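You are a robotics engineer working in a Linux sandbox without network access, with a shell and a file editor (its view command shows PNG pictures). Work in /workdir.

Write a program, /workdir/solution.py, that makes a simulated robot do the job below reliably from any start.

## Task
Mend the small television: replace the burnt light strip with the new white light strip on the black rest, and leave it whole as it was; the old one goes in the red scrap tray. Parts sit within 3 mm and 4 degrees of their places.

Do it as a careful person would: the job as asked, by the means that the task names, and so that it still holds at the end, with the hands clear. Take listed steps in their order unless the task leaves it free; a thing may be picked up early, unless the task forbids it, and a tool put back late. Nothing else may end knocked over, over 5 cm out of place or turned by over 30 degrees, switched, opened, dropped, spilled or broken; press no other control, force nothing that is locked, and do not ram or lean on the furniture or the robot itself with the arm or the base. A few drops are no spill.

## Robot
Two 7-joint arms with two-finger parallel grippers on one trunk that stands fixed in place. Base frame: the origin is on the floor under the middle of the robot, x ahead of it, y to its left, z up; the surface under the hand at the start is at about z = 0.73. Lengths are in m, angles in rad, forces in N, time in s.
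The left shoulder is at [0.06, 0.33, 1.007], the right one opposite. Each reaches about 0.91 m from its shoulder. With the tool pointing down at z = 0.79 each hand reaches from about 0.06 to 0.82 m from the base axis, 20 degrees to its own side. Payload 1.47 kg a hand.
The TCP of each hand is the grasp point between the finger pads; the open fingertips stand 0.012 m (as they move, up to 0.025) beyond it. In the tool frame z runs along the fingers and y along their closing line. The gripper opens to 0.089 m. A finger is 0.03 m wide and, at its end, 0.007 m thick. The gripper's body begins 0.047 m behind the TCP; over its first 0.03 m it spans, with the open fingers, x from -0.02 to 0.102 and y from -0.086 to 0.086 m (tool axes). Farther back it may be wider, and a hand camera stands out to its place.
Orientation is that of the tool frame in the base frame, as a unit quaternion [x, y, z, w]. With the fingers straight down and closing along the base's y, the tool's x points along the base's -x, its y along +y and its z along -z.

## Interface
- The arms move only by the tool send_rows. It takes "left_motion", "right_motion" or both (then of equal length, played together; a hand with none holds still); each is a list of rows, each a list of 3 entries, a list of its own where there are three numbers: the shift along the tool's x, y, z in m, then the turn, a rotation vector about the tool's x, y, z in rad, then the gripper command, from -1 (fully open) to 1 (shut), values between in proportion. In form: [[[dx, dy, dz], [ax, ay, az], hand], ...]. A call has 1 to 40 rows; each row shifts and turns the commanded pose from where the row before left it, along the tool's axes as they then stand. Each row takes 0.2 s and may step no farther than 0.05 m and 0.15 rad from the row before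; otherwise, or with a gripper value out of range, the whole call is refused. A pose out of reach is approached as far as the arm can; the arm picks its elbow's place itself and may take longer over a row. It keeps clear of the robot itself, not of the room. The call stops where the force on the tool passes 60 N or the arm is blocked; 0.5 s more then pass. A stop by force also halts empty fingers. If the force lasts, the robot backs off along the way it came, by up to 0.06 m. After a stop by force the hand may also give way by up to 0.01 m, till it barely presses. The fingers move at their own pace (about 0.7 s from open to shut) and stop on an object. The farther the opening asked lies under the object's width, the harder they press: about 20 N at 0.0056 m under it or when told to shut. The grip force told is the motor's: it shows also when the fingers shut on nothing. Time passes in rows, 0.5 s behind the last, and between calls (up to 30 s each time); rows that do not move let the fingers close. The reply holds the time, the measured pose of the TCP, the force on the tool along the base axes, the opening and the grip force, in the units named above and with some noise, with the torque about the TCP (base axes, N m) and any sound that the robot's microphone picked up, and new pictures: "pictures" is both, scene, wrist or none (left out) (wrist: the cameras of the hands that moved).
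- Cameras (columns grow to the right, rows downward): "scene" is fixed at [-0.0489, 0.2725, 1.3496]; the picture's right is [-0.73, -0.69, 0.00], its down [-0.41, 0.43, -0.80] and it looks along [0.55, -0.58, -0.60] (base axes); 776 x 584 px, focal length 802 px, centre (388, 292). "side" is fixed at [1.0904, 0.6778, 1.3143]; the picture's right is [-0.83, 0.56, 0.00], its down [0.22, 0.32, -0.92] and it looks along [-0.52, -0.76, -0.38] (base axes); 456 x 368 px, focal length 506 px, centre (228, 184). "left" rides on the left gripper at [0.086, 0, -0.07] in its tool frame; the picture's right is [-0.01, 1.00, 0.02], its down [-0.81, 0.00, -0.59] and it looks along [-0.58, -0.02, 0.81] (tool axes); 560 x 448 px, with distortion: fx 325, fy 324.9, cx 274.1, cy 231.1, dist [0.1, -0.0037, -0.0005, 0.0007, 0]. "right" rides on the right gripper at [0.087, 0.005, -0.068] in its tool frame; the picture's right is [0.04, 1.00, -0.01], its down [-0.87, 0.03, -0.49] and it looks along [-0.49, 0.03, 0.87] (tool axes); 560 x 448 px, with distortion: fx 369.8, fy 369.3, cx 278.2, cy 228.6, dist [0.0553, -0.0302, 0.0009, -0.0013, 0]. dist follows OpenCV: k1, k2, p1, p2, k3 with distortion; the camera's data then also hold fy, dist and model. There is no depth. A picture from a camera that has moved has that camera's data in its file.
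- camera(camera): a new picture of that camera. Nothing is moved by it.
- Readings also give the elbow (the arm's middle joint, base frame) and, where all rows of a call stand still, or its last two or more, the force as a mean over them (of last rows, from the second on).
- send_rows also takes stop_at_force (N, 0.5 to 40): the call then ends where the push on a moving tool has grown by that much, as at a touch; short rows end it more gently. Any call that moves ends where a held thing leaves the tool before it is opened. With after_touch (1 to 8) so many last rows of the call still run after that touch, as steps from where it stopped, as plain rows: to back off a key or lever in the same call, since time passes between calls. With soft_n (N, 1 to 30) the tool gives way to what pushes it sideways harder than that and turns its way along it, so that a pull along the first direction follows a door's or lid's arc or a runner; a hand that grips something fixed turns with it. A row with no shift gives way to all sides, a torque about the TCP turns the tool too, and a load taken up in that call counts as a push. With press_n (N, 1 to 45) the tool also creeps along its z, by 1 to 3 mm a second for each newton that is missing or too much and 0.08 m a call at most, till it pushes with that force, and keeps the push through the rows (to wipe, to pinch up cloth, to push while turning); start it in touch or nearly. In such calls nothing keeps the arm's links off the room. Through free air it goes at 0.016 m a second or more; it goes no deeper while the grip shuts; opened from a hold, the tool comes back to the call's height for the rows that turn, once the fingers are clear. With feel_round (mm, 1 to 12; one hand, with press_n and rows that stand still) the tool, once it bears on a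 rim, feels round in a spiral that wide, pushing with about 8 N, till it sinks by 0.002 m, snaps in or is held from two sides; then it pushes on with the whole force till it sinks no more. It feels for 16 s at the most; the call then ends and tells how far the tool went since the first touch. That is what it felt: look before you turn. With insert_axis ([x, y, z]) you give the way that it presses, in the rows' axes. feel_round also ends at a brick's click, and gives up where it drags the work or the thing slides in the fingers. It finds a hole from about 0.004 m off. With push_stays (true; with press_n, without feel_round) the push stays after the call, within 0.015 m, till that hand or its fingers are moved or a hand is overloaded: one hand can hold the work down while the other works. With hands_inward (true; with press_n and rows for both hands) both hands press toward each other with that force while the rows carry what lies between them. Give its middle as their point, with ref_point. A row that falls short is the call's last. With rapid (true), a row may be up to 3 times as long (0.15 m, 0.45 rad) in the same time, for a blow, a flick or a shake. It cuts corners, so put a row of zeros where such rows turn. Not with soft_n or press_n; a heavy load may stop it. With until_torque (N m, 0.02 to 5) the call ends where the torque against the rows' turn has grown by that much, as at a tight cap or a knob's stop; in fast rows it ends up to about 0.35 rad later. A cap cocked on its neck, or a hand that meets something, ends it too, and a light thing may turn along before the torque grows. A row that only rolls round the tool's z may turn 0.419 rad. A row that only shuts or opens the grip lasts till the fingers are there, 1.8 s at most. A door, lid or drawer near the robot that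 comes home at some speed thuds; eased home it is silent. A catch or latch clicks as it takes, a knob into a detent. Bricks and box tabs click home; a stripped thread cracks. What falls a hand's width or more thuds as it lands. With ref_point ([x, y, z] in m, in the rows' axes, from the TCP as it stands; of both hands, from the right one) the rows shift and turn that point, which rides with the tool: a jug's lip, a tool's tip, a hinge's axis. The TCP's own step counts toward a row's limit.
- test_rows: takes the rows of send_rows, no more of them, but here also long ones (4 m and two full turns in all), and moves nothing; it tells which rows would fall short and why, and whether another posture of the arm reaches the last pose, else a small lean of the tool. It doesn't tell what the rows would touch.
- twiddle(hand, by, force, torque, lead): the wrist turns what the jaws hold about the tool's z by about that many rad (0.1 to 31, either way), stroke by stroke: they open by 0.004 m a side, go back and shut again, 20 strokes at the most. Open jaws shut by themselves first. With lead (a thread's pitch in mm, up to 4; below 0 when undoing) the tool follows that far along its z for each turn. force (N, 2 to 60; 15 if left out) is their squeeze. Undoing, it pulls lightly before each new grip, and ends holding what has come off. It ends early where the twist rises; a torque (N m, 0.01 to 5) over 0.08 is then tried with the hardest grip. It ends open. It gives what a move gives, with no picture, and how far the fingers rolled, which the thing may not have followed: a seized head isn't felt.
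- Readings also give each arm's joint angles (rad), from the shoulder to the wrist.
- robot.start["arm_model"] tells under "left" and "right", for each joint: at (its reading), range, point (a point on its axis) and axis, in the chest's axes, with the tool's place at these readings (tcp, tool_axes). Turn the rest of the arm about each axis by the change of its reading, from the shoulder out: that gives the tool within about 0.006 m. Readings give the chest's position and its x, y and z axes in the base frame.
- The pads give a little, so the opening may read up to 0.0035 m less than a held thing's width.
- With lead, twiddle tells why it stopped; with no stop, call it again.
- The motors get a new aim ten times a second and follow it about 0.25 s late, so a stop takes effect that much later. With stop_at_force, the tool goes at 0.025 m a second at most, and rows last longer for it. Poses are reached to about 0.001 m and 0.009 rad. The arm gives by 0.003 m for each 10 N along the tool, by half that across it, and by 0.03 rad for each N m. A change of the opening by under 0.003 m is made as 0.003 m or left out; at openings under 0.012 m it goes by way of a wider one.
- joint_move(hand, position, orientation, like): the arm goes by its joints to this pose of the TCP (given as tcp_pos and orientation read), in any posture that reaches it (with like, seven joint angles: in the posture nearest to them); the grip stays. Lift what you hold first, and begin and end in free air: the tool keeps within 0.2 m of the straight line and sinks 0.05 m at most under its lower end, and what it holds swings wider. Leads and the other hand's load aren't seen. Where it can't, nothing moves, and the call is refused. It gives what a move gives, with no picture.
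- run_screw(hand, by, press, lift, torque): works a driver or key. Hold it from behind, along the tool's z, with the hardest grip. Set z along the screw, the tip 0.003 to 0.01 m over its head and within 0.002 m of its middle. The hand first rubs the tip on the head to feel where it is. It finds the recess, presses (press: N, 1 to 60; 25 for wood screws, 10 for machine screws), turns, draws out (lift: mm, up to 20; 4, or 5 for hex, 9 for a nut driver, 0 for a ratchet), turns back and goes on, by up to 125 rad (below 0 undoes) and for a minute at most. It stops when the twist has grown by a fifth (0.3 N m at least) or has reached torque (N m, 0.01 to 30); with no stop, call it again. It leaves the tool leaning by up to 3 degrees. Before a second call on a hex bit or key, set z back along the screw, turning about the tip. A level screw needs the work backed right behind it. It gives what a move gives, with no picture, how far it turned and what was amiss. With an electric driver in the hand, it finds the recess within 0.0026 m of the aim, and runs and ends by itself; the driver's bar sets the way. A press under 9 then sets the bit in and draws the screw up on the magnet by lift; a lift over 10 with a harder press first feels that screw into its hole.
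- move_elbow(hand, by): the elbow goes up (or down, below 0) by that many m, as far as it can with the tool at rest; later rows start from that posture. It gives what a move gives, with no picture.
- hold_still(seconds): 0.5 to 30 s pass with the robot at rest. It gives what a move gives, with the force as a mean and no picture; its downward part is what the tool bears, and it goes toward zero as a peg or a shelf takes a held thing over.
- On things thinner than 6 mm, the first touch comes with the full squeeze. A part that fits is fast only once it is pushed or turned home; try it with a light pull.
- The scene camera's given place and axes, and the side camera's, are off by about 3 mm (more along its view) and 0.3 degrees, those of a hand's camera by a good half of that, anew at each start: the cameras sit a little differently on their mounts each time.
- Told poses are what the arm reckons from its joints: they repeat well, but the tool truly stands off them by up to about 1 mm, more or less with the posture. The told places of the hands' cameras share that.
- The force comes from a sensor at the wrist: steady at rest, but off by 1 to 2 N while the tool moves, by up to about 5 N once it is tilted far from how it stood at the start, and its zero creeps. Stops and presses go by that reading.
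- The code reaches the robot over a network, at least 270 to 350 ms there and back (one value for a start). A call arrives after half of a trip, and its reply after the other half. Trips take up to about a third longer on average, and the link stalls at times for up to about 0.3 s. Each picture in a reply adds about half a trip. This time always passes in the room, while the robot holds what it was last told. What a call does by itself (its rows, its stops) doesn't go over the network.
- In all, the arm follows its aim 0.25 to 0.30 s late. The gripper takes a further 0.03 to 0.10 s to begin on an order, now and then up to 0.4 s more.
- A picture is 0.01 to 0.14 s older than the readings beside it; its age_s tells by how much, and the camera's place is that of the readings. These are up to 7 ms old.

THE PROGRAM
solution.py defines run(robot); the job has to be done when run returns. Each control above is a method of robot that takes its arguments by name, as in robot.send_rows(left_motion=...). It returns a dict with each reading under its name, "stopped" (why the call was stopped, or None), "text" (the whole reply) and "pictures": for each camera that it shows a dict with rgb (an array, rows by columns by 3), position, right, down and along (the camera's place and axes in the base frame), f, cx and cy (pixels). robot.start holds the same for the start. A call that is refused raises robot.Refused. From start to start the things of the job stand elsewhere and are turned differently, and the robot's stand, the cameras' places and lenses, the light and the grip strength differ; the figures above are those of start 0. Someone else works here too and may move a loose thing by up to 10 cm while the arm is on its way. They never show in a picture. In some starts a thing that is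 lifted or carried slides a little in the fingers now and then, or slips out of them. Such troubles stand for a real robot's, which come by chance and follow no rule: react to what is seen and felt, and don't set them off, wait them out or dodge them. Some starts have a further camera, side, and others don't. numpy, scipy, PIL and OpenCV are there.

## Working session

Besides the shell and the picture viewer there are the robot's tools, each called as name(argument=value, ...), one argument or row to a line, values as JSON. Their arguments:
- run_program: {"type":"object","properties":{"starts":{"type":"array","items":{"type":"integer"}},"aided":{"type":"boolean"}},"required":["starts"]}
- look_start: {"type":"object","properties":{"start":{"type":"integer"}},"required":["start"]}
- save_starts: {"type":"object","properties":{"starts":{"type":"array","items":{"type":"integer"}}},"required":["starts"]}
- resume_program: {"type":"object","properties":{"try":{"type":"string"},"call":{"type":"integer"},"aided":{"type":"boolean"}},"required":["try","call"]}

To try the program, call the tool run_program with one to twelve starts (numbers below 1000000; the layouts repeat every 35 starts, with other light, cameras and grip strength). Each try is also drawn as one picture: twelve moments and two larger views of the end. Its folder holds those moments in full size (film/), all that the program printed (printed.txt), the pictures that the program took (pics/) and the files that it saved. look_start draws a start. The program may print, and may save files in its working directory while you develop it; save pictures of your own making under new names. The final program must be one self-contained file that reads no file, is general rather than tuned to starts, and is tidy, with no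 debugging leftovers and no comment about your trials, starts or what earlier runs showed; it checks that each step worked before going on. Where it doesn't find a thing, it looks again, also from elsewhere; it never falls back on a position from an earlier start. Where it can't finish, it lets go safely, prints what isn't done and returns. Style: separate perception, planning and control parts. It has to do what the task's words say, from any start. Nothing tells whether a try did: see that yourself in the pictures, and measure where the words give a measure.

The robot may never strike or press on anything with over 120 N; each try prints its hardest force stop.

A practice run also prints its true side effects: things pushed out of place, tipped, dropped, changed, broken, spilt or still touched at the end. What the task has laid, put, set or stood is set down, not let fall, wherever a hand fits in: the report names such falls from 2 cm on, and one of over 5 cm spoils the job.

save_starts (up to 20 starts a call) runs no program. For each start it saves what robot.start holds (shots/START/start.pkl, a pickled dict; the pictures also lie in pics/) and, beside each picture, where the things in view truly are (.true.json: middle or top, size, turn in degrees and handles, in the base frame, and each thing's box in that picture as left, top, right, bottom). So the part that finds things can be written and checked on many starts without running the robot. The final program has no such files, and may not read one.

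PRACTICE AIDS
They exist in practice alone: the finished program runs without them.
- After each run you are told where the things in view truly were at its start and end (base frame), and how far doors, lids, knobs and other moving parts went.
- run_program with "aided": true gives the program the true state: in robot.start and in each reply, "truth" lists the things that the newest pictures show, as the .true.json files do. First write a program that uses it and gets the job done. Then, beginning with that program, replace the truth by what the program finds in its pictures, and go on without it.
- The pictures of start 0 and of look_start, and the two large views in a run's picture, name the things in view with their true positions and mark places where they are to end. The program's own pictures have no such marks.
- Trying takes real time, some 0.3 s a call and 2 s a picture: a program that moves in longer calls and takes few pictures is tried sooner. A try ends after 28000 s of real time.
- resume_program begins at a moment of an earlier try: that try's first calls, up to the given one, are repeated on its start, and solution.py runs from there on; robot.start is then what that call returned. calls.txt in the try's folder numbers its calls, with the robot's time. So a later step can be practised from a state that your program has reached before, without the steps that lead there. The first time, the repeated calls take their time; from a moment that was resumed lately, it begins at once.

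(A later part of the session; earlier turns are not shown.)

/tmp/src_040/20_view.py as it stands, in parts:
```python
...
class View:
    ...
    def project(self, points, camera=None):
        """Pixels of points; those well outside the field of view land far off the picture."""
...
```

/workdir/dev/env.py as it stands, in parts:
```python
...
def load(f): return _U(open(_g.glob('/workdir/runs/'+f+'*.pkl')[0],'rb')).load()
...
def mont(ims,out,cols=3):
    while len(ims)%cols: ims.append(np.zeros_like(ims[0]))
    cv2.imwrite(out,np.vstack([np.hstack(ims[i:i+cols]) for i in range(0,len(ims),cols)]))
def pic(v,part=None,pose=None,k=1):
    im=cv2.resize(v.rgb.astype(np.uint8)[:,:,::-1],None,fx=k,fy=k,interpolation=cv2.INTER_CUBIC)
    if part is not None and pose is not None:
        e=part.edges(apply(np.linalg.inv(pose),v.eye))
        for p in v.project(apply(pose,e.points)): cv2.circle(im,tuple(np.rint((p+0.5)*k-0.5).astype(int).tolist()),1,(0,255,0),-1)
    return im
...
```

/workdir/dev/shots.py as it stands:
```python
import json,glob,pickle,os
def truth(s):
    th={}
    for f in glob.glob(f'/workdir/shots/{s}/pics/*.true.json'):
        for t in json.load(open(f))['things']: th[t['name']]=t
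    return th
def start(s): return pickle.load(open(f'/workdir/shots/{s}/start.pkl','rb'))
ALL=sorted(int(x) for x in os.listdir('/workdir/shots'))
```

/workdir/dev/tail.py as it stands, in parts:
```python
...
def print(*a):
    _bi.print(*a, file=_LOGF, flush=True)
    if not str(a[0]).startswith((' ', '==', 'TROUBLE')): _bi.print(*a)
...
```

```bash
cd /workdir && grep -H -B6 -A2 leant runs/041*/log.txt | cut -c1-260
```

```text
runs/041_start38/log.txt-  211 send_ l3 t478 p[0.3668, 0.2105, 0.8254] F[0.0, -0.6, -0.5] w0.0301 q3=0.33 q7=1.85 
runs/041_start38/log.txt-  212 look left
runs/041_start38/log.txt-     saw new strip [0.3673 0.211  0.7406] [-0.2 -0.  -0. ] size 1.0794 n73 1.00 moved [ 0.  -0.7  0.8] ERR [ 0.3 -1.  -0.3] -0.2
runs/041_start38/log.txt-TROUBLE fit the new strip -> the case isn't where it was
runs/041_start38/log.txt-Couldn't fit the new strip: the case isn't where it was.
runs/041_start38/log.txt-  213 send_ l8 t482 p[0.3594, 0.2937, 1.0663] F[-0.1, -0.5, -0.1] w0.0301 q3=0.10 q7=1.52 
runs/041_start38/log.txt:  214 send_ r6 t484 p[0.4035, -0.2772, 0.9681] F[0.3, 0.3, 0.2] w0.0301 q3=-0.20 q7=1.65 ['the right forearm leant on something, up to 27 N', 'stops so far: 1', 'stopped in row 4 (right hand): the arm was blocked; the commanded pose is
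runs/041_start38/log.txt-== step 8 fit the new strip: call 214 t484 cpu 62
runs/041_start38/log.txt-  215 joint r t488 p[0.4835, 0.0309, 0.9513] F[0.2, 0.3, 0.3] w0.0301 q3=0.07 q7=1.58 ['stops so far: 1']
--
runs/041_start38/log.txt-  233 send_ l3 t524 p[0.3669, 0.2115, 0.8251] F[-0.2, -0.7, 0.1] w0.0301 q3=0.33 q7=1.85 ['stops so far: 1']
runs/041_start38/log.txt-  234 look left
runs/041_start38/log.txt-     saw new strip [0.3675 0.2113 0.7404] [-0.1  0.1  0. ] size 1.0794 n73 1.00 moved [0.2 0.  0.8] ERR [ 0.5 -0.7 -0.5] -0.1
runs/041_start38/log.txt-TROUBLE fit the new strip -> the case isn't where it was
runs/041_start38/log.txt-Couldn't fit the new strip: the case isn't where it was.
runs/041_start38/log.txt-  235 send_ l8 t528 p[0.3589, 0.2949, 1.067] F[-0.2, -0.5, -0.1] w0.0301 q3=0.09 q7=1.51 ['stops so far: 1']
runs/041_start38/log.txt:  236 send_ r6 t530 p[0.4142, -0.2757, 0.9485] F[0.2, 0.2, 0.1] w0.0301 q3=-0.22 q7=1.65 ['the right forearm leant on something, up to 26 N', 'stops so far: 2', 'stopped in row 4 (right hand): the arm was blocked; the commanded pose is
runs/041_start38/log.txt-== step 8 fit the new strip: call 236 t530 cpu 63
runs/041_start38/log.txt-  237 joint r t532 p[0.4826, 0.0304, 0.9515] F[-0.2, 0.8, 0.0] w0.0301 q3=0.09 q7=1.58 ['stops so far: 2']
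--
runs/041_start38/log.txt-  255 send_ l3 t569 p[0.3672, 0.2106, 0.8257] F[-0.6, -0.3, -0.5] w0.0301 q3=0.32 q7=1.85 ['stops so far: 2']
runs/041_start38/log.txt-  256 look left
runs/041_start38/log.txt-     saw new strip [0.3677 0.2108 0.7405] [0.  0.2 0. ] size 1.0794 n73 1.00 moved [ 0.3 -0.5  0.7] ERR [-0.4 -1.2 -0.4] 0.0
runs/041_start38/log.txt-TROUBLE fit the new strip -> the case isn't where it was
runs/041_start38/log.txt-Couldn't fit the new strip: the case isn't where it was.
runs/041_start38/log.txt-  257 send_ l8 t572 p[0.3578, 0.2956, 1.0666] F[-0.2, -0.3, -0.3] w0.0301 q3=0.09 q7=1.51 ['stops so far: 2']
runs/041_start38/log.txt:  258 send_ r6 t574 p[0.4077, -0.2776, 0.9589] F[0.4, 0.0, 0.0] w0.0301 q3=-0.19 q7=1.65 ['the right forearm leant on something, up to 23 N', 'stops so far: 3', 'stopped in row 4 (right hand): the arm was blocked (forearm on something 
runs/041_start38/log.txt-== step 8 fit the new strip: call 258 t574 cpu 65
runs/041_start38/log.txt-  259 joint r t578 p[0.4833, 0.0293, 0.9516] F[0.1, 0.6, 0.2] w0.0301 q3=0.09 q7=1.57 ['stops so far: 3']
--
runs/041_start38/log.txt-  289 look left
runs/041_start38/log.txt-     saw post [0.5605 0.0917 0.7399] [8.6 0.  0. ] size 1.0794 n38 1.00 moved [-0.  0. -0.] ERR [-1.5 -0.3 -0.2] -2.4
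runs/041_start38/log.txt-TROUBLE press on the first post -> the post isn't between the fingers
runs/041_start38/log.txt-Couldn't press on the first post: the post isn't between the fingers.
runs/041_start38/log.txt-  290 send_ l2 t631 p[0.504, 0.0506, 0.8752] F[-0.2, -0.5, -0.3] w0.0291 q3=0.46 q7=1.49 ['stops so far: 3']
runs/041_start38/log.txt-  291 joint l t634 p[0.3585, 0.2957, 1.0674] F[-0.5, -0.7, -0.6] w0.0291 q3=0.02 q7=1.56 ['stops so far: 3']
runs/041_start38/log.txt:  292 send_ r6 t636 p[0.4059, -0.2762, 0.9629] F[0.1, 0.3, 0.5] w0.0301 q3=-0.19 q7=1.66 ['the right forearm leant on something, up to 39 N', 'hardest press of base, trunk or arm so far: 39 N', 'stops so far: 4', 'stopped in row 4 (rig
runs/041_start38/log.txt-== step 9 press on the first post: call 292 t636 cpu 69
runs/041_start38/log.txt-  293 joint l t638 p[0.5606, 0.0914, 0.8723] F[-0.5, -0.5, -0.1] w0.0291 q3=-0.00 q7=2.16 ['hardest press of base, trunk or arm so far: 39 N', 'stops so far: 4']
--
runs/041_start40/log.txt-  157 send_ l6 t390 p[0.6378, 0.2227, 1.1708] F[-0.4, 0.5, 0.6] w0.0308 q3=-0.06 q7=-0.26 
runs/041_start40/log.txt-  158 look left
runs/041_start40/log.txt-     MISSED screen [0.7085 0.4118 0.7657] [-14.4   2.7   5.6] size 1.0384 n125 0.52 moved [ 0.1  0.6 -2.3] ERR [ 41.5 171.1   9.7] -1.4
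runs/041_start40/log.txt-TROUBLE take off the diffuser -> the screen is nowhere to be seen
runs/041_start40/log.txt-Couldn't take off the diffuser: the screen is nowhere to be seen.
runs/041_start40/log.txt-  159 send_ l10 t396 p[0.3595, 0.356, 1.0649] F[-0.5, 0.0, -0.1] w0.0308 q3=-0.10 q7=0.07 
runs/041_start40/log.txt:  160 send_ r6 t399 p[0.3943, -0.297, 1.0715] F[0.2, -0.8, -0.8] w0.0000 q3=-0.29 q7=0.19 ['the right forearm leant on something, up to 95 N', 'hardest press of base, trunk or arm so far: 94 N', 'stops so far: 1', 'stopped in row 6 (ri
runs/041_start40/log.txt-== step 3 take off the diffuser: call 160 t399 cpu 101
runs/041_start40/log.txt-  161 joint l t404 p[0.5606, 0.3201, 0.991] F[-0.1, 0.4, 0.7] w0.0308 q3=0.00 q7=-1.54 ['hardest press of base, trunk or arm so far: 94 N', 'stops so far: 1']
--
runs/041_start40/log.txt-  175 send_ l6 t441 p[0.5075, 0.2114, 1.1102] F[-0.6, 0.4, 0.4] w0.0308 q3=-0.35 q7=0.77 ['hardest press of base, trunk or arm so far: 94 N', 'stops so far: 1']
runs/041_start40/log.txt-  176 look left
runs/041_start40/log.txt-     MISSED screen [0.6396 0.3099 0.7336] [-103.3   -0.3    1.1] size 1.0384 n84 0.49 moved [ 5.6  3.4 -9.9] ERR [-28.1  67.9 -22.4] 89.7
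runs/041_start40/log.txt-TROUBLE take off the diffuser -> the screen is nowhere to be seen
runs/041_start40/log.txt-Couldn't take off the diffuser: the screen is nowhere to be seen.
runs/041_start40/log.txt-  177 joint l t444 p[0.3584, 0.3557, 1.0651] F[-0.6, 0.7, 0.4] w0.0308 q3=0.00 q7=0.00 ['hardest press of base, trunk or arm so far: 94 N', 'stops so far: 1']
runs/041_start40/log.txt:  178 send_ r6 t447 p[0.3902, -0.3001, 1.0747] F[0.1, -1.0, -0.8] w0.0000 q3=-0.31 q7=0.21 ['the right forearm leant on something, up to 23 N', 'hardest press of base, trunk or arm so far: 94 N', 'stops so far: 2', 'stopped in row 6 (r
runs/041_start40/log.txt-== step 3 take off the diffuser: call 178 t447 cpu 115
runs/041_start40/log.txt:  179 joint l t450 p[0.5607, 0.3209, 0.9905] F[-0.6, 0.7, 0.8] w0.0308 q3=-0.04 q7=-1.54 ['the right forearm leant on something, up to 13 N', 'hardest press of base, trunk or arm so far: 94 N', 'stops so far: 2']
runs/041_start40/log.txt-  180 look left
runs/041_start40/log.txt-     MISSED screen [0.6684 0.2428 0.7524] [-13.4   0.7   0.1] size 1.0384 n88 0.46 moved [ 1.9  0.5 -2.7] ERR [ 0.6  0.7 -3.7] -0.4
runs/041_start40/log.txt-     MISSED screen [0.6584 0.2405 0.769 ] [-13.6   0.5  -0.2] size 1.0384 n119 0.47 moved [ 0.2 -0.8 -1.9] ERR [-9.5 -1.6 13. ] -0.6
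runs/041_start40/log.txt:  181 send_ l5 t455 p[0.5248, 0.3461, 1.1335] F[-0.6, 0.3, 0.8] w0.0308 q3=-0.05 q7=-1.30 ['the right forearm leant on something, up to 14 N', 'hardest press of base, trunk or arm so far: 94 N', 'stops so far: 2']
runs/041_start40/log.txt-  182 look left
runs/041_start40/log.txt-     MISSED screen [0.6418 0.1625 0.7643] [-12.1   2.6   5.3] size 1.0384 n138 0.82 moved [  4.4  -1.4 -19.6] ERR [-25.3 -78.3   8.3] 0.9
runs/041_start40/log.txt:  183 joint l t464 p[0.4311, 0.3659, 1.0142] F[-0.9, 0.6, 0.7] w0.0308 q3=0.02 q7=2.28 ['the right forearm leant on something, up to 11 N', 'hardest press of base, trunk or arm so far: 94 N', 'stops so far: 2']
runs/041_start40/log.txt-  184 look left
runs/041_start40/log.txt-     saw screen [0.7085 0.4093 0.7577] [-13.9  -0.2  -0.3] size 1.0384 n141 0.56 moved [-0.5  0.3  0.4] ERR [ 40.5 167.2   1.6] -0.9
runs/041_start40/log.txt:  185 joint l t470 p[0.5865, 0.3908, 0.9699] F[-0.6, 1.0, 0.2] w0.0308 q3=-0.08 q7=-0.52 ['the right forearm leant on something, up to 13 N', 'hardest press of base, trunk or arm so far: 94 N', 'stops so far: 2']
runs/041_start40/log.txt-  186 look left
runs/041_start40/log.txt-     MISSED screen [0.7058 0.4055 0.752 ] [-12.6   3.2   2.2] size 1.0384 n97 0.44 moved [ 0.2 -0.1 -1.2] ERR [ 38.8 163.9  -4. ] 0.4
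runs/041_start40/log.txt:  187 joint r t477 p[0.4227, 0.0255, 1.1309] F[0.0, -1.3, -0.6] w0.0000 q3=0.05 q7=0.95 ['the right forearm leant on something, up to 9 N', 'hardest press of base, trunk or arm so far: 94 N', 'stops so far: 2']
runs/041_start40/log.txt-  188 look right
runs/041_start40/log.txt-     MISSED screen [0.461  0.0145 0.7796] [-29.7  -1.1  -3.2] size 1.0384 n82 0.36 moved [0.1 0.4 0.2] ERR [-207.7 -228.1   23.5] -16.7
--
runs/041_start40/log.txt-  197 send_ l6 t505 p[0.6376, 0.2222, 1.1711] F[-0.7, 0.3, 0.9] w0.0308 q3=-0.06 q7=-0.26 ['hardest press of base, trunk or arm so far: 94 N', 'stops so far: 2']
runs/041_start40/log.txt-  198 look left
runs/041_start40/log.txt-     MISSED screen [0.709  0.4107 0.7697] [-14.9   4.4   4.3] size 1.0384 n132 0.54 moved [ 0.4 -0.6  1.8] ERR [ 42.4 169.5  13.7] -1.9
runs/041_start40/log.txt-TROUBLE take off the diffuser -> the screen is nowhere to be seen
runs/041_start40/log.txt-Couldn't take off the diffuser: the screen is nowhere to be seen.
runs/041_start40/log.txt-  199 send_ l10 t510 p[0.3584, 0.3569, 1.0644] F[-1.1, 0.5, 0.3] w0.0308 q3=-0.10 q7=0.07 ['hardest press of base, trunk or arm so far: 94 N', 'stops so far: 2']
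runs/041_start40/log.txt:  200 send_ r6 t513 p[0.3808, -0.2983, 1.0686] F[0.0, -1.3, -0.4] w0.0000 q3=-0.24 q7=0.17 ['the right forearm leant on something, up to 88 N', 'hardest press of base, trunk or arm so far: 94 N', 'stops so far: 3', 'stopped in row 6 (r
runs/041_start40/log.txt-Not done: take off the diffuser; tell which strip is burnt; pull the first post; pull the second post; put the burnt strip in the scrap tray; fit the new strip; press on the first post; press on the second post; put back the diffuser; 
runs/041_start40/log.txt-END call 200 t513 cpu 135
```

```bash
cd /workdir && for d in runs/0{37,39,40,41}_*; do echo "$(basename $d): $(grep -E "short post|snap|== step (9|10) " $d/log.txt | sed -E 's/.*snap.*/SNAP/; s/== step ([0-9]+).*/|\1/; s/ *short post//' | tr '\n' ' ')"; done; cat dev/plan.py
```

```text
037_start10:  -0.0  -1.3 |9  3.7 SNAP |10  4.4 SNAP SNAP 
037_start11: 
037_start12: 
037_start13:  1.5  0.7 |9  4.9 SNAP |10  5.1 SNAP SNAP 
037_start14:  0.2  0.5 |9  4.7 SNAP |10  5.1 SNAP SNAP 
037_start15:  0.5  0.6 |9  2.1 SNAP |10  4.0 SNAP 
037_start16:  0.1  0.1 |9  5.2 SNAP |10  5.2 SNAP SNAP 
037_start17:  0.5  -0.2 |9  4.6 SNAP |10  5.2 SNAP SNAP 
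037_start5:  0.4  0.8 |9  4.2 SNAP |10  3.4 SNAP SNAP 
037_start6:  0.3  0.8 |9  6.8  6.7  6.5  6.5  5.3 SNAP |10  5.4 SNAP SNAP 
037_start8:  1.3  0.8 |9  4.1 SNAP |10  5.3 SNAP SNAP 
037_start9:  -0.6  -0.5 |9  4.9 SNAP |10  4.4 SNAP SNAP 
039_start11:  1.3  0.5 |9  3.7 SNAP |10  3.3 SNAP SNAP 
039_start12:  0.6  0.1 |9  5.3 SNAP |10  5.0 SNAP SNAP 
039_start15:  -0.3  -0.1 
039_start18:  -0.4  -0.6 |9  7.4  7.3  7.3  7.2  7.1  7.1  7.1  7.0  6.9  -0.3 |9  7.3  7.4  7.4  7.2  3.4 SNAP |10  4.2 SNAP SNAP 
039_start19:  0.5  -0.1 |9  4.4 SNAP |10  4.3 SNAP SNAP 
039_start20:  -0.9  -1.4 |9  3.9 SNAP |10 SNAP  -0.3 SNAP 
039_start21:  -1.6  -1.1 |9  5.3 SNAP |10  4.9 SNAP SNAP 
039_start22:  0.4  0.4 |9  1.1 SNAP |10  3.4 SNAP SNAP 
039_start23:  -0.8  -0.7 |9  2.7 SNAP |10  3.2 SNAP SNAP 
039_start24:  0.3  0.8 |9  3.9 SNAP |10  3.7 SNAP SNAP 
039_start25:  -0.0  -0.6 |9  7.3  7.4  7.2  7.1  2.7 SNAP |10  3.4 SNAP SNAP 
039_start26:  -0.0  0.0 |9  5.3 SNAP |10  3.9 SNAP SNAP 
040_start15:  -0.3  -0.4 |9  2.1 SNAP |10  4.1 SNAP SNAP 
040_start18:  0.3  -0.6 |9  3.4 SNAP |10  3.1 SNAP SNAP 
040_start25:  0.7  0.3 |9  3.8 SNAP |10  2.9 SNAP SNAP 
040_start27:  -1.2  -0.8 |9  4.3 SNAP |10  3.3 SNAP SNAP 
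040_start28:  -0.6  -1.0 |9  4.7 SNAP |10  5.4 SNAP SNAP 
040_start29: 
040_start30:  0.7  0.4 |9  4.3 SNAP |10  4.7 SNAP SNAP 
040_start31:  1.8  2.2 
040_start32:  0.9  1.1 |9  3.7 SNAP |10  4.4 SNAP SNAP 
040_start33:  1.3  1.4 |9  3.8 SNAP |10  3.5 SNAP SNAP 
040_start34:  0.6  0.8 |9  6.1 SNAP |10  6.1  -0.1 |10  4.0 SNAP SNAP 
040_start4321:  1.0  1.0 |9 SNAP  0.9 |10  1.6 SNAP SNAP 
041_start29:  0.0  0.0 |9  5.9  6.4  5.9  6.1  6.6  6.7  6.8  6.4  5.9  -0.2 |9  6.4  6.0  5.8 SNAP |10  5.6 SNAP SNAP 
041_start31: 
041_start36:  -0.7  0.3 |9  2.5 SNAP |10 |10 |10 |10 |10 
041_start37:  0.2  0.4 |9  4.1 SNAP |10 |10  5.3 SNAP SNAP 
041_start38:  0.5  0.2 |9 |9  4.2 SNAP |10  3.9 SNAP SNAP 
041_start39:  0.1  0.4 |9  5.9  6.3  5.7 SNAP |10  5.9  6.7  6.0  5.8  6.7  6.5  6.8  7.0  5.8 SNAP SNAP 
041_start40: 
041_start41:  -0.6  -0.7 |9  3.8 SNAP |10  2.8 SNAP SNAP 
041_start42:  -1.0  -0.2 |9  5.7 SNAP |10  4.9 SNAP SNAP 
041_start43: 
041_start45:  0.5  0.6 |9  4.8 SNAP |10  5.8 SNAP SNAP 
041_start46: 
exec(open('/workdir/dev/env.py').read())
import os
class Fake:
    """kinematic robot, perfect perception"""
    class Refused(Exception): pass
    def __init__(s,n):
        s.start=shots.start(n); s.r=dict(s.start); s.arms={h:Arm(s.start,h) for h in HANDS}; s.t=0; s.n=0; s.log=[]; s.step=0
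    def set(s,h,T,w=None):
        s.r[h+'_tcp_pos']=T[:3,3].tolist(); s.r[h+'_orientation']=Rotation.from_matrix(T[:3,:3]).as_quat().tolist()
        q=s.arms[h].posture(T)
        if q is not None: s.r[h+'_joint angles']=q.tolist()
        elif s.n>4: s.log.append('unreach%d'%s.step)
        if q is not None and s.R.planner.wall and np.max(s.arms[h].skeleton(q)[:,:2]@s.R.planner.wall[0])>s.R.planner.wall[1]+0.003: s.log.append('WALL')
        if w is not None: s.r[h+'_gripper_width']=w
        g=gap_between(*[s.arms[k].balls(np.array(s.r[k+'_joint angles']),s.r[k+'_gripper_width']) for k in HANDS])
        if g<(-0.02 if s.r['left_gripper_width']==s.r['right_gripper_width']==0.0128 else 0): s.log.append('gap%d %.3f'%(s.step,g))
        s.n+=1
        return {**s.r,'stopped':None,'heard':'pop snap'}
    def send_rows(s,**kw):
        for h in HANDS:
            if h+'_motion' not in kw: continue
            T=tool_of(s.r,h)
            for d,a,g in kw[h+'_motion'][:-3 if 'stop_at_force' in kw and len(kw[h+'_motion'])>3 else None]:
                assert np.linalg.norm(d)<=0.05 and np.linalg.norm(a)<=0.15; T=T@shift(*d)@turn(a); s.t+=0.2
            s.t+=0.9
            rep=s.set(h,T,(1-g)/2*FULL_OPENING if g<1 else 0.0128)
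        if 'stop_at_force' in kw and s.step==13: rep['stopped']='touch'
        return rep
    def joint_move(s,hand,position,orientation,like):
        s.t+=3; s.log.append('j'+hand[0]); return s.set(hand,pose_of(Rotation.from_quat(orientation).as_matrix(),position))
    def camera(s,camera):
        s.n+=1; s.log.append('c'+camera[0]); p=dict(s.start['pictures'][camera])
        if camera in HANDS:
            C=tool_of(s.r,camera)@inverse(tool_of(s.start,camera))@View(p).camera
            p.update(rgb=np.full_like(p['rgb'],100),right=C[:3,0],down=C[:3,1],along=C[:3,2],position=C[:3,3])
        return {'pictures':{camera:p}}
def trial(n,side,jit=0,verbose=False):
    global spot_screen,measure_screen
    rng=np.random.default_rng(n*7+side+1+int(jit*1000))
    th=shots.truth(n); t=th['silver-framed screen']; S=t['size'][0]/0.2654
    P=level((*t['centre'][:2],t['foot_top_z'][1]),np.radians(t['yaw']+90))
    spot_screen=measure_screen=lambda *a:Sighting(P,S,100,1,True)
    f=Fake(n); R=Repair(f)
    def scan(part,*a,**k):
        t=th['red scrap tray' if isinstance(part,Tray) else 'white light strip']
        return facing(level((*t['centre'][:2],t['centre'][2]-(part.top+part.bottom)/2),np.radians(t['yaw']+90)),P)
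    R.scan=scan; R.track=lambda *a,**k:True
    Strip.shade=lambda s,v,pose,c: float(side*(inverse(R.bench.case.pose)@pose)[0,3]>0)
    hover=R.hover
    def hover2(part,*a):
        c=hover(part,*a); hand,grip=c[:2]
        f.log.append('[%s %d/%d]'%(hand[0].upper(),np.degrees(yaw_of(grip)).round(),np.degrees(np.arcsin(grip[2,0])).round())); return c
    R.hover=hover2
    vo=R.choose_view
    def vo2(points,*a,**k):
        h,T=vo(points,*a,**k); d=(T@R.hands.mounts[h])[:3,3]-points.mean(0)
        fb=finger_balls(R.hands.opening(h)); fb[:,:3]=apply(T,fb[:,:3])
        if a: f.log.append('W%.2f/%d/%.2f'%(np.linalg.norm(d),np.degrees(np.arccos(unit(d)[2])),hidden_share(d+points.mean(0),rim_of(points),np.vstack([a[1],fb]))))
        return h,T
    R.choose_view=vo2; f.R=R
    out=[]; t0=time.process_time()
    import io,contextlib
    for name,step in R.steps():
        try:
            with contextlib.redirect_stdout(io.StringIO()): step()
        except Trouble as e: f.log.append('TROUBLE %s: %s'%(name,e)); break
        if name=='take off the screen':
            q=inverse(R.bench.case.pose)@R.bench.screen.pose; f.log.append('park(%.2f %.2f %d)'%(*q[:2,3],np.degrees(yaw_of(q))))
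        f.log.append('|'); f.step+=1
    print(n,side,'n%d t%d cpu%d'%(f.n,f.t,time.process_time()-t0),' '.join(x for x in f.log if verbose or x[0] not in 'c|j'),flush=True)
    return R
if __name__=='__main__':
    for n in ([int(x) for x in sys.argv[1:]] or range(35)): trial(n,int(os.environ.get('SIDE',1)))
```

```bash
cd /workdir && sed -n '/== step 10/,/== step 11/p' runs/040_start34/log.txt | cut -c1-170 | head -80
```

```text
== step 10 press on the second post: call 153 t337 cpu 28
  154 send_ l4 t339 p[0.6493, -0.05, 0.8222] F[0.7, -0.5, 0.5] w0.0291 q3=-0.07 q7=2.33 
  155 look left
     saw case [0.6306 0.0327 0.7603] [12.4 -0.   0. ] size 1.0424 n99 1.00 moved [ 0.2 -0.2  0.1] ERR [-0.4 -1.3 -0.6] 0.4
     saw post [ 0.6495 -0.0491  0.733 ] [12.5 -0.  -0. ] size 1.0424 n38 1.00 moved [-0.2 -0.1 -0. ] ERR [ 0.5 -1.1 -0.4] -0.5
  156 send_ l2 t341 p[0.6504, -0.0488, 0.778] F[-0.2, -0.8, -0.3] w0.0291 q3=-0.07 q7=2.34 
  157 send_ l12 t344 p[0.6498, -0.0494, 0.762] F[0.0, -0.4, 0.3] w0.0291 q3=-0.07 q7=2.34 
  158 send_ l2 t346 p[0.65, -0.0498, 0.7634] F[-0.2, -0.54, 1.02] w0.0143 q3=-0.07 q7=2.33 
  159 send_ l6 t348 p[0.602, -0.0213, 0.7787] F[-0.3, -0.4, -0.2] w0.0143 q3=-0.03 q7=2.35 
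  160 send_ l1 t349 p[0.6026, -0.0212, 0.776] F[0.2, -0.5, -0.4] w0.0143 q3=-0.03 q7=2.34 
  161 send_ l11 t351 p[0.6033, -0.022, 0.7717] F[0.2, -0.5, 1.2] w0.0143 q3=-0.03 q7=2.34 ['touch']
     short post 6.1
  162 send_ l21 t356 p[0.6029, -0.0222, 0.7706] F[0.43, -1.17, 3.02] w0.0143 q3=-0.04 q7=2.33 
  163 send_ l21 t362 p[0.6028, -0.0224, 0.7701] F[0.44, -0.42, 4.65] w0.0143 q3=-0.03 q7=2.34 
  164 send_ l21 t366 p[0.6021, -0.0228, 0.7694] F[-1.47, 0.03, 6.18] w0.0143 q3=-0.05 q7=2.34 
  165 send_ l21 t372 p[0.602, -0.023, 0.7689] F[-1.28, 0.44, 8.46] w0.0143 q3=-0.03 q7=2.34 
  166 send_ l21 t377 p[0.602, -0.0231, 0.7676] F[-1.43, -0.69, 8.34] w0.0143 q3=-0.04 q7=2.33 
  167 send_ l21 t382 p[0.602, -0.024, 0.7653] F[0.46, -1.87, 7.42] w0.0139 q3=-0.03 q7=2.34 
  168 send_ l21 t387 p[0.6019, -0.0242, 0.7646] F[-1.02, -0.44, 9.26] w0.0143 q3=-0.05 q7=2.33 
  169 send_ l6 t389 p[0.602, -0.0242, 0.7646] F[0.66, -3.14, 1.33] w0.0143 q3=-0.05 q7=2.33 
  170 send_ l21 t394 p[0.6028, -0.0218, 0.7691] F[0.03, -0.43, -0.46] w0.0143 q3=-0.04 q7=2.33 
  171 send_ l6 t396 p[0.6499, -0.0496, 0.7784] F[0.0, -0.5, -0.5] w0.0143 q3=-0.04 q7=2.35 
  172 send_ l1 t397 p[0.6497, -0.0497, 0.7785] F[0.2, -0.7, -0.2] w0.0143 q3=-0.04 q7=2.35 
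  173 send_ l16 t401 p[0.6501, -0.0493, 0.7616] F[0.3, -0.8, 0.0] w0.0143 q3=-0.04 q7=2.34 ['touch']
     short post -0.1
  174 send_ l2 t402 p[0.6501, -0.0493, 0.7615] F[0.08, -0.75, -0.12] w0.0291 q3=-0.04 q7=2.34 
  175 send_ l3 t404 p[0.6499, -0.0493, 0.8209] F[0.1, -0.2, -0.8] w0.0291 q3=-0.05 q7=2.34 
  176 look left
     saw post [ 0.6495 -0.046   0.7313] [12.6  0.1  0.1] size 1.0424 n38 1.00 moved [-0.1  3.1  0. ] ERR [ 0.5 -2.1 -2.1] -20.4
TROUBLE press on the second post -> it doesn't click
Couldn't press on the second post: it doesn't click.
  177 send_ l2 t406 p[0.6499, -0.0495, 0.8668] F[0.1, -0.4, -0.5] w0.0291 q3=-0.05 q7=2.35 
  178 joint l t409 p[0.3581, 0.3588, 1.0622] F[0.1, -0.1, -0.1] w0.0291 q3=0.01 q7=1.56 
  179 send_ r2 t410 p[0.5014, -0.2825, 0.8704] F[0.0, 0.2, -0.2] w0.0301 q3=-0.06 q7=-0.55 
  180 joint r t412 p[0.3581, -0.3008, 1.0617] F[-0.1, 0.3, -0.2] w0.0301 q3=0.00 q7=-0.00 
== step 10 press on the second post: call 180 t412 cpu 28
  181 joint r t416 p[0.6497, -0.0464, 0.8673] F[-0.2, 0.2, -0.4] w0.0301 q3=-0.01 q7=-1.35 
  182 send_ r2 t417 p[0.6494, -0.0466, 0.8205] F[-0.1, 0.1, 0.4] w0.0301 q3=0.00 q7=-1.35 
  183 look right
     saw case [0.6307 0.0348 0.7605] [12. -0.  0.] size 1.0424 n100 1.00 moved [0.1 2.1 0.3] ERR [ 0.7 -0.2 -0.3] 0.0
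     saw post [ 0.65   -0.046   0.7313] [12.6  0.1  0.1] size 1.0424 n38 1.00 moved [0.5 0.  0. ] ERR [ 1.  -2.  -2.1] -20.4
  184 send_ r2 t420 p[0.6501, -0.0453, 0.7776] F[0.0, 0.5, -0.5] w0.0301 q3=0.01 q7=-1.34 
  185 send_ r12 t423 p[0.6501, -0.0456, 0.7596] F[-0.2, 0.1, -0.2] w0.0301 q3=0.01 q7=-1.33 
  186 send_ r2 t424 p[0.65, -0.0456, 0.7597] F[0.0, 0.29, -0.08] w0.0143 q3=0.00 q7=-1.33 
  187 send_ r6 t426 p[0.602, -0.0197, 0.7765] F[0.1, 0.3, -0.3] w0.0143 q3=0.02 q7=-1.25 
  188 send_ r1 t428 p[0.6019, -0.019, 0.7735] F[0.0, 0.3, -0.3] w0.0143 q3=0.02 q7=-1.24 
  189 send_ r11 t430 p[0.6026, -0.0184, 0.7679] F[-0.3, -0.1, 0.7] w0.0143 q3=0.02 q7=-1.24 ['touch']
     short post 4.0
  190 send_ r21 t435 p[0.6024, -0.019, 0.7674] F[-0.01, 0.4, 3.09] w0.0143 q3=0.04 q7=-1.24 
  191 send_ r21 t440 p[0.6024, -0.0193, 0.7663] F[-2.54, -1.57, 5.79] w0.0143 q3=0.04 q7=-1.23 
  192 send_ r21 t445 p[0.6018, -0.0196, 0.7659] F[-2.01, -1.56, 7.02] w0.0143 q3=0.04 q7=-1.24 
  193 send_ r21 t450 p[0.6017, -0.02, 0.7655] F[-3.43, -1.68, 9.68] w0.0143 q3=0.03 q7=-1.24 
  194 send_ r21 t455 p[0.6016, -0.0199, 0.7641] F[-1.94, -1.53, 10.38] w0.0143 q3=0.02 q7=-1.25 
  195 send_ r21 t460 p[0.6015, -0.02, 0.7636] F[-0.87, -0.18, 10.88] w0.0143 q3=0.05 q7=-1.24 
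  196 send_ r21 t466 p[0.6016, -0.0198, 0.7606] F[-0.12, 0.74, 8.73] w0.0143 q3=0.04 q7=-1.24 ['heard: snap']
  197 send_ r6 t468 p[0.6017, -0.0196, 0.7606] F[0.22, -1.13, 0.69] w0.0143 q3=0.04 q7=-1.24 
  198 send_ r2 t469 p[0.602, -0.0188, 0.7603] F[-0.01, -0.17, -0.11] w0.0291 q3=0.04 q7=-1.24 
  199 send_ r3 t470 p[0.6012, -0.0195, 0.8199] F[-0.2, 0.1, -0.6] w0.0291 q3=0.05 q7=-1.24 
== step 11 put back the diffuser: call 199 t470 cpu 29
```

```bash
cd /workdir && sed -n '/== step 9/,/== step 11/p' runs/041_start39/log.txt | cut -c1-150 | head -110
```

```text
== step 9 press on the first post: call 183 t372 cpu 51
  184 send_ l3 t374 p[0.5397, 0.1532, 0.8235] F[-0.2, -0.9, 0.3] w0.0277 q3=-0.06 q7=2.10 
  185 look left
     saw case [0.5539 0.08   0.759 ] [10.9  0.   0. ] size 0.9401 n72 1.00 moved [-0.1  0.5  0.3] ERR [ 0.9 -1.   0.1] -0.1
     saw post [0.5386 0.1532 0.7347] [11.2  0.   0. ] size 0.9401 n37 0.96 moved [-0.8 -0.6 -0. ] ERR [ 0.6 -0.8  0.3] 0.2
  186 send_ l2 t376 p[0.5391, 0.1536, 0.781] F[0.1, -0.6, 0.7] w0.0277 q3=-0.06 q7=2.09 
  187 send_ l12 t379 p[0.5384, 0.1534, 0.7632] F[0.4, -0.5, 1.0] w0.0277 q3=-0.06 q7=2.09 
  188 send_ l2 t380 p[0.5383, 0.153, 0.7632] F[0.15, -0.64, 0.8] w0.0132 q3=-0.06 q7=2.09 
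  189 send_ l5 t382 p[0.5808, 0.1284, 0.7783] F[-0.5, -0.9, 0.3] w0.0132 q3=-0.06 q7=2.10 
  190 send_ l1 t383 p[0.5809, 0.1282, 0.7747] F[-0.4, -0.7, 0.6] w0.0132 q3=-0.06 q7=2.10 
  191 send_ l11 t385 p[0.5814, 0.1283, 0.7709] F[0.0, -0.6, 0.9] w0.0132 q3=-0.06 q7=2.10 ['touch']
     short post 5.9
  192 send_ l2 t386 p[0.5814, 0.1281, 0.7754] F[-0.3, -0.5, 0.5] w0.0132 q3=-0.06 q7=2.10 
  193 send_ l1 t388 p[0.5829, 0.1287, 0.7744] F[-0.3, -0.7, 0.8] w0.0132 q3=-0.06 q7=2.10 
  194 send_ l11 t389 p[0.5832, 0.1283, 0.7713] F[-0.5, -0.7, 1.0] w0.0132 q3=-0.06 q7=2.10 ['touch']
     short post 6.3
  195 send_ l2 t390 p[0.5832, 0.1284, 0.7758] F[0.3, 0.1, 0.4] w0.0132 q3=-0.06 q7=2.10 
  196 send_ l1 t392 p[0.5785, 0.1278, 0.7744] F[-0.6, -1.0, 0.4] w0.0132 q3=-0.06 q7=2.10 
  197 send_ l11 t394 p[0.5802, 0.1279, 0.7707] F[-0.6, -0.6, 1.3] w0.0132 q3=-0.06 q7=2.10 ['touch']
     short post 5.7
  198 send_ l21 t399 p[0.5794, 0.1283, 0.7699] F[1.08, -0.94, 3.64] w0.0132 q3=-0.07 q7=2.08 
  199 send_ l21 t404 p[0.5799, 0.1282, 0.7696] F[-0.26, -0.93, 5.41] w0.0132 q3=-0.06 q7=2.10 
  200 send_ l21 t409 p[0.5809, 0.1278, 0.7691] F[-1.25, 0.99, 8.8] w0.0132 q3=-0.07 q7=2.09 
  201 send_ l21 t414 p[0.5808, 0.1281, 0.7677] F[0.17, -0.54, 8.16] w0.0132 q3=-0.09 q7=2.09 
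  202 send_ l21 t419 p[0.5807, 0.1281, 0.7653] F[-0.04, -0.71, 8.23] w0.0132 q3=-0.07 q7=2.09 ['heard: snap']
  203 send_ l6 t421 p[0.5797, 0.1286, 0.7654] F[2.34, -1.62, 2.38] w0.0132 q3=-0.07 q7=2.09 
  204 send_ l2 t422 p[0.5788, 0.1286, 0.765] F[0.42, -0.73, 0.79] w0.0272 q3=-0.07 q7=2.09 
  205 send_ l3 t424 p[0.5787, 0.1284, 0.825] F[-0.2, -0.4, 0.2] w0.0272 q3=-0.08 q7=2.09 
== step 10 press on the second post: call 205 t424 cpu 51
  206 send_ l4 t426 p[0.5683, 0.006, 0.8229] F[-0.1, -0.4, 0.3] w0.0272 q3=-0.05 q7=2.30 
  207 look left
     saw case [0.553  0.0799 0.7588] [11.  0.  0.] size 0.9401 n103 1.00 moved [-0.9 -0.1 -0.2] ERR [ 1.  -1.1 -0.1] -0.0
     saw post [0.5673 0.0052 0.7343] [10.9  0.   0. ] size 0.9401 n38 1.00 moved [ 0.1 -0.4 -0. ] ERR [ 0.3 -0.8 -0.1] -0.1
  208 send_ l2 t427 p[0.5671, 0.0055, 0.7812] F[-0.2, -0.5, 0.3] w0.0272 q3=-0.05 q7=2.30 
  209 send_ l13 t431 p[0.5675, 0.0057, 0.7624] F[0.0, -0.5, 0.1] w0.0272 q3=-0.05 q7=2.30 
  210 send_ l2 t432 p[0.5674, 0.0057, 0.7624] F[0.05, -0.37, 0.12] w0.0132 q3=-0.05 q7=2.30 
  211 send_ l5 t434 p[0.5957, 0.0453, 0.7774] F[-0.3, -0.5, 0.0] w0.0132 q3=-0.06 q7=2.22 
  212 send_ l1 t435 p[0.5962, 0.0448, 0.7742] F[0.1, -0.3, 0.4] w0.0132 q3=-0.03 q7=2.24 
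  213 send_ l11 t437 p[0.597, 0.0446, 0.7702] F[-0.1, -0.5, 1.2] w0.0132 q3=-0.04 q7=2.23 ['touch']
     short post 5.9
  214 send_ l2 t438 p[0.5964, 0.045, 0.7742] F[-0.3, -0.1, 0.2] w0.0132 q3=-0.04 q7=2.23 
  215 send_ l1 t440 p[0.5981, 0.0455, 0.7735] F[-0.1, -0.3, 0.1] w0.0132 q3=-0.04 q7=2.23 
  216 send_ l11 t442 p[0.5985, 0.0449, 0.771] F[0.2, -0.2, 1.0] w0.0132 q3=-0.03 q7=2.22 ['touch']
     short post 6.7
  217 send_ l2 t443 p[0.5974, 0.0455, 0.7748] F[0.0, -0.5, 0.1] w0.0132 q3=-0.04 q7=2.22 
  218 send_ l1 t444 p[0.5945, 0.0452, 0.7735] F[0.2, -0.3, 0.2] w0.0132 q3=-0.04 q7=2.24 
  219 send_ l11 t446 p[0.5951, 0.0447, 0.7703] F[0.5, -0.3, 1.4] w0.0132 q3=-0.04 q7=2.23 ['touch']
     short post 6.0
  220 send_ l2 t447 p[0.5941, 0.0454, 0.7738] F[-0.1, -0.3, -0.2] w0.0132 q3=-0.04 q7=2.23 
  221 send_ l1 t448 p[0.5961, 0.0466, 0.7737] F[0.1, -0.5, -0.1] w0.0132 q3=-0.04 q7=2.23 
  222 send_ l11 t450 p[0.5966, 0.0461, 0.7701] F[-0.2, -0.8, 1.5] w0.0132 q3=-0.04 q7=2.22 ['touch']
     short post 5.8
  223 send_ l2 t451 p[0.5957, 0.0466, 0.7748] F[-0.3, -0.1, 0.3] w0.0132 q3=-0.04 q7=2.22 
  224 send_ l1 t452 p[0.5969, 0.0442, 0.7738] F[-0.3, -0.5, -0.1] w0.0132 q3=-0.04 q7=2.23 
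  225 send_ l11 t454 p[0.5971, 0.0425, 0.7711] F[-0.1, -0.6, 0.7] w0.0132 q3=-0.04 q7=2.23 ['touch']
     short post 6.7
  226 send_ l2 t456 p[0.5964, 0.0432, 0.7744] F[-0.1, -0.6, 0.2] w0.0132 q3=-0.04 q7=2.23 
  227 send_ l1 t457 p[0.5982, 0.0472, 0.7744] F[0.0, -0.2, 0.1] w0.0132 q3=-0.04 q7=2.23 
  228 send_ l11 t459 p[0.5979, 0.0471, 0.7708] F[0.1, -0.4, 0.6] w0.0132 q3=-0.04 q7=2.22 ['touch']
     short post 6.5
  229 send_ l2 t460 p[0.5979, 0.0472, 0.7749] F[0.0, -0.5, 0.1] w0.0132 q3=-0.04 q7=2.22 
  230 send_ l2 t461 p[0.5942, 0.0427, 0.7744] F[0.3, -0.2, 0.1] w0.0132 q3=-0.04 q7=2.24 
  231 send_ l11 t463 p[0.5947, 0.0429, 0.7711] F[0.1, -0.6, 0.6] w0.0132 q3=-0.04 q7=2.23 ['touch']
     short post 6.8
  232 send_ l2 t464 p[0.5943, 0.0428, 0.775] F[0.1, -0.7, 0.0] w0.0132 q3=-0.04 q7=2.23 
  233 send_ l1 t465 p[0.5985, 0.0431, 0.7742] F[-0.1, -0.9, 0.2] w0.0132 q3=-0.04 q7=2.23 
  234 send_ l11 t467 p[0.5985, 0.0434, 0.7713] F[-0.3, -0.4, 0.4] w0.0132 q3=-0.04 q7=2.22 ['touch']
     short post 7.0
  235 send_ l2 t468 p[0.5988, 0.0436, 0.7754] F[0.2, -0.6, -0.2] w0.0132 q3=-0.04 q7=2.22 
  236 send_ l2 t469 p[0.5938, 0.0473, 0.7738] F[0.0, -0.7, -0.1] w0.0132 q3=-0.04 q7=2.23 
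  237 send_ l11 t471 p[0.5943, 0.0468, 0.7701] F[0.0, -0.6, 1.2] w0.0132 q3=-0.04 q7=2.23 ['touch']
     short post 5.8
  238 send_ l21 t476 p[0.5938, 0.0464, 0.7696] F[1.76, -0.62, 3.93] w0.0132 q3=-0.07 q7=2.22 
  239 send_ l21 t482 p[0.5948, 0.0461, 0.769] F[0.1, -0.49, 5.24] w0.0132 q3=-0.04 q7=2.22 
  240 send_ l21 t486 p[0.5956, 0.0455, 0.7687] F[0.21, -0.04, 7.8] w0.0132 q3=-0.06 q7=2.21 
  241 send_ l21 t492 p[0.5958, 0.0455, 0.7672] F[-1.5, -0.51, 8.42] w0.0132 q3=-0.05 q7=2.22 
  242 send_ l21 t497 p[0.5958, 0.0454, 0.7667] F[0.17, 0.28, 8.88] w0.0132 q3=-0.07 q7=2.21 
  243 send_ l21 t502 p[0.5955, 0.0454, 0.7635] F[-1.2, 0.6, 8.33] w0.0132 q3=-0.06 q7=2.22 ['heard: snap']
  244 send_ l6 t504 p[0.5943, 0.0461, 0.7636] F[0.91, -0.72, 0.6] w0.0132 q3=-0.06 q7=2.22 
  245 send_ l2 t505 p[0.5943, 0.0461, 0.7636] F[0.18, -0.37, 0.18] w0.0272 q3=-0.06 q7=2.22 
  246 send_ l3 t506 p[0.594, 0.046, 0.8238] F[-0.1, -0.4, 0.4] w0.0272 q3=-0.07 q7=2.22 
== step 11 put back the diffuser: call 246 t506 cpu 51
```

```bash
cd /workdir && python - <<'E'
import glob,re
for d in sorted(glob.glob('runs/0[34][0-9]_*')):
    if d[5:8]<'037': continue
    try: t=open(d+'/log.txt').read()
    except: continue
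    if '== step 9' not in t: continue
    sc=float(re.findall(r'saw case.*size (\S+)',t)[0])
    t=t[t.index('== step 9'):]
    t=t[:t.find('== step 11')]
    out=[]
    for l in t.split('\n'):
        if 'short post' in l: out.append('%.1f'%(float(l.split()[-1])-7*sc))
        elif 'snap' in l: out.append('S')
    if any(x!='S' and float(x)>-1.6 for x in out): print(d[5:],sc,' '.join(out))
E
```

```text
037_start6 1.0363 -0.5 -0.6 -0.8 -0.8 -2.0 S -1.9 S
037_start8 0.9336 -2.4 S -1.2 S
039_start18 0.9935 0.4 0.3 0.3 0.2 0.1 0.1 0.1 0.0 -0.1 -7.3 0.3 0.4 0.4 0.2 -3.6 S -2.8 S
039_start21 0.9533 -1.4 S -1.8 S
039_start25 1.0635 -0.1 -0.0 -0.2 -0.3 -4.7 S -4.0 S
039_start26 0.9528 -1.4 S -2.8 S
040_start28 0.9441 -1.9 S -1.2 S
040_start34 1.0424 -1.2 S -1.2 -7.4 -3.3 S
041_start29 0.9562 -0.8 -0.3 -0.8 -0.6 -0.1 0.0 0.1 -0.3 -0.8 -6.9 -0.3 -0.7 -0.9 S -1.1 S
041_start39 0.9401 -0.7 -0.3 -0.9 S -0.7 0.1 -0.6 -0.8 0.1 -0.1 0.2 0.4 -0.8 S
041_start42 0.9828 -1.2 S -2.0 S
041_start45 1.038 -2.5 S -1.5 S
```

```bash
cd /workdir && for d in runs/0{39,40,41}_*; do sed -n '/== step 5/,/== step 7/p' $d/log.txt | grep -E "(saw|MISSED) post" | sed -E 's/ *(saw|MISSED).* n([0-9]+) ([0-9.]+) .*/\1:\3/' | tr '\n' ' '; echo; done | sed 's/saw://g' | head -40; sed -n '/DROP post/,$p' runs/041_start43/log.txt | cut -c1-170 | head -40
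```

```text
1.00 0.93 1.00 0.93 
1.00 1.00 1.00 1.00 
1.00 1.00 1.00 0.86 
1.00 1.00 1.00 1.00 
1.00 1.00 1.00 1.00 
1.00 1.00 1.00 1.00 
1.00 0.92 1.00 1.00 
1.00 0.93 1.00 0.93 
1.00 1.00 1.00 1.00 
1.00 1.00 1.00 0.92 
1.00 1.00 1.00 1.00 
1.00 0.92 1.00 1.00 
1.00 1.00 1.00 1.00 
1.00 1.00 1.00 1.00 
1.00 1.00 1.00 1.00 
1.00 1.00 1.00 1.00 
1.00 1.00 1.00 1.00 

1.00 1.00 1.00 1.00 
1.00 0.93 1.00 1.00 
1.00 1.00 1.00 1.00 
1.00 1.00 1.00 1.00 
1.00 1.00 1.00 1.00 
1.00 1.00 1.00 1.00 
1.00 1.00 1.00 1.00 1.00 1.00 1.00 

1.00 1.00 1.00 1.00 
1.00 1.00 1.00 1.00 0.92 1.00 1.00 
1.00 1.00 1.00 1.00 
1.00 0.93 1.00 0.96 

1.00 1.00 1.00 1.00 
1.00 1.00 1.00 1.00 
1.00 0.58 MISSED:0.64 1.00 MISSED:0.50 MISSED:0.14 MISSED:0.33 0.62 MISSED:0.64 1.00 MISSED:0.43 MISSED:0.00 MISSED:0.38 0.58 MISSED:0.64 1.00 MISSED:0.57 MISSED:0.00 MISSED:0.33 0.58 MISSED:0.64 1.00 MISSED:0.43 MISSED:0.00 MISSED:0.33 0.58 MISSED:0.64 1.00 MISSED:0.57 
1.00 1.00 1.00 1.00 

DROP post 3 5
  85 send_ l3 t190 p[0.5384, 0.1391, 0.7908] F[0.0, 0.3, 0.0] w0.0133 q3=-0.03 q7=2.24 
  86 send_ l3 t191 p[0.5505, 0.16, 0.7903] F[0.14, 0.45, 0.11] w0.0273 q3=-0.04 q7=2.19 
  87 send_ l3 t192 p[0.5497, 0.1603, 0.8505] F[-0.1, 0.4, -0.2] w0.0273 q3=-0.05 q7=2.19 
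  88 send_ l11 t196 p[0.5038, 0.0842, 0.856] F[-1.3, 0.6, 0.0] w0.0273 q3=-0.01 q7=2.16 
  89 look left
     saw post [0.5428 0.1476 0.7473] [17.2 -0.  -0. ] size 0.9309 n25 0.58 moved [2.4 2.9 0. ] ERR [-0.2 -1.4 -4.2] -1.8
  90 send_ l3 t199 p[0.5197, 0.1003, 0.8306] F[-0.6, 0.5, 0.0] w0.0273 q3=0.02 q7=1.76 
  91 look left
     MISSED post [0.5395 0.1433 0.7473] [17.3 -0.   0. ] size 0.9309 n25 0.64 moved [-0.  0. -0.] ERR [-3.5 -5.7 -4.2] -1.7
  92 send_ l5 t203 p[0.5806, 0.168, 0.9337] F[0.0, 0.5, 0.0] w0.0273 q3=0.01 q7=1.48 
  93 look left
     saw post [0.5407 0.1432 0.7473] [17.2 -0.  -0. ] size 0.9309 n38 1.00 moved [-0.   0.1  0. ] ERR [-2.3 -5.8 -4.2] -1.8
  94 send_ l4 t206 p[0.5405, 0.0898, 0.8518] F[0.1, 0.3, 0.4] w0.0273 q3=0.06 q7=1.66 
  95 look left
     MISSED post [0.5419 0.1456 0.7473] [17.2  0.  -0. ] size 0.9309 n22 0.50 moved [1.8 2.3 0. ] ERR [-1.1 -3.4 -4.2] -1.8
  96 send_ l5 t210 p[0.4085, 0.0118, 0.9174] F[-0.7, 0.3, 0.2] w0.0273 q3=0.18 q7=1.92 
  97 look left
  98 send_ r1 t213 p[0.5983, -0.136, 0.877] F[-1.4, 1.2, -0.6] w0.0000 q3=0.04 q7=-0.65 
  99 joint r t215 p[0.5466, -0.2144, 0.8946] F[-0.8, 0.4, -0.3] w0.0000 q3=0.00 q7=-2.07 
  100 look right
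  101 send_ l8 t220 p[0.3192, 0.2282, 0.8432] F[-1.6, 0.5, 0.0] w0.0273 q3=0.21 q7=2.27 
  102 look left
  103 send_ r6 t224 p[0.7276, -0.1896, 0.8952] F[-0.5, 0.3, -0.7] w0.0000 q3=0.04 q7=-1.90 
  104 look right
  105 send_ l6 t227 p[0.4769, 0.3309, 0.8434] F[-1.1, 0.2, 0.1] w0.0273 q3=-0.08 q7=2.15 
  106 look left
TROUBLE pull the first post -> the post is nowhere to be seen
Couldn't pull the first post: the post is nowhere to be seen.
  107 send_ l2 t229 p[0.476, 0.3298, 0.8842] F[-1.4, 0.4, -0.3] w0.0273 q3=-0.08 q7=1.97 
  108 joint l t231 p[0.3596, 0.3115, 1.0757] F[-0.2, 0.1, 0.2] w0.0273 q3=-0.01 q7=1.58 
  109 joint r t233 p[0.6514, -0.1932, 1.0042] F[-0.6, 0.9, -0.4] w0.0000 q3=0.04 q7=-1.89 
  110 joint r t236 p[0.3597, -0.347, 1.075] F[0.2, 0.0, -0.3] w0.0000 q3=0.00 q7=-1.57 
== step 5 pull the first post: call 110 t236 cpu 32
  111 joint l t238 p[0.5507, 0.1598, 0.88] F[0.1, 0.1, 0.4] w0.0273 q3=-0.01 q7=2.20 
  112 send_ l2 t240 p[0.5503, 0.16, 0.836] F[0.1, 0.2, 0.3] w0.0273 q3=-0.01 q7=2.20 
  113 look left
     saw case [0.5838 0.111  0.7714] [17.3  0.  -0. ] size 0.9309 n96 0.95 moved [-0.5  0.7 -0.1] ERR [ 0.8 -1.   1.7] 0.3
     MISSED post [0.5479 0.1548 0.7473] [17.2  0.   0. ] size 0.9309 n6 0.14 moved [-2.5 -5.3  0. ] ERR [ 4.9  5.8 -4.2] -1.8
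     MISSED post [0.5446 0.1448 0.7472] [17.2  0.   0. ] size 0.9309 n18 0.33 moved [0. 0. 0.] ERR [ 1.6 -4.2 -4.3] -1.8
```

```bash
cd /workdir && python - <<'E'
exec(open('dev/env.py').read())
ims=[]
for n in ('089','091','093','095','113'):
    d=load('041_start43/v'+n); v=d['view']
    t=[t for t in d['truth'] if t['name']=='blue support post']
    t=min(t,key=lambda t:np.linalg.norm(np.array(t['centre'][:2])-(0.543,0.149))); print(t)
    p=v.project(np.array(t['centre'])).astype(int)
    im=pic(v); im=cv2.copyMakeBorder(im,80,80,80,80,0)[p[1]+20:p[1]+140,p[0]+20:p[0]+140]
    ims.append(cv2.resize(im,None,fx=3,fy=3,interpolation=cv2.INTER_CUBIC))
mont(ims,'/tmp/a.png',3)
E
```

```text
{'name': 'blue support post', 'centre': [0.543, 0.149, 0.76], 'size': [0.013, 0.013, 0.017], 'yaw': -71.0, 'tilt': 48, 'foot_top_z': [0.747, 0.772]}
{'name': 'blue support post', 'centre': [0.543, 0.149, 0.76], 'size': [0.013, 0.013, 0.017], 'yaw': -71.0, 'tilt': 48, 'foot_top_z': [0.747, 0.772]}
{'name': 'blue support post', 'centre': [0.543, 0.149, 0.76], 'size': [0.013, 0.013, 0.017], 'yaw': -71.0, 'tilt': 48, 'foot_top_z': [0.747, 0.772]}
{'name': 'blue support post', 'centre': [0.543, 0.149, 0.76], 'size': [0.013, 0.013, 0.017], 'yaw': -71.0, 'tilt': 48, 'foot_top_z': [0.747, 0.772]}
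{'name': 'blue support post', 'centre': [0.543, 0.149, 0.76], 'size': [0.013, 0.013, 0.017], 'yaw': -71.0, 'tilt': 48, 'foot_top_z': [0.747, 0.772]}
```

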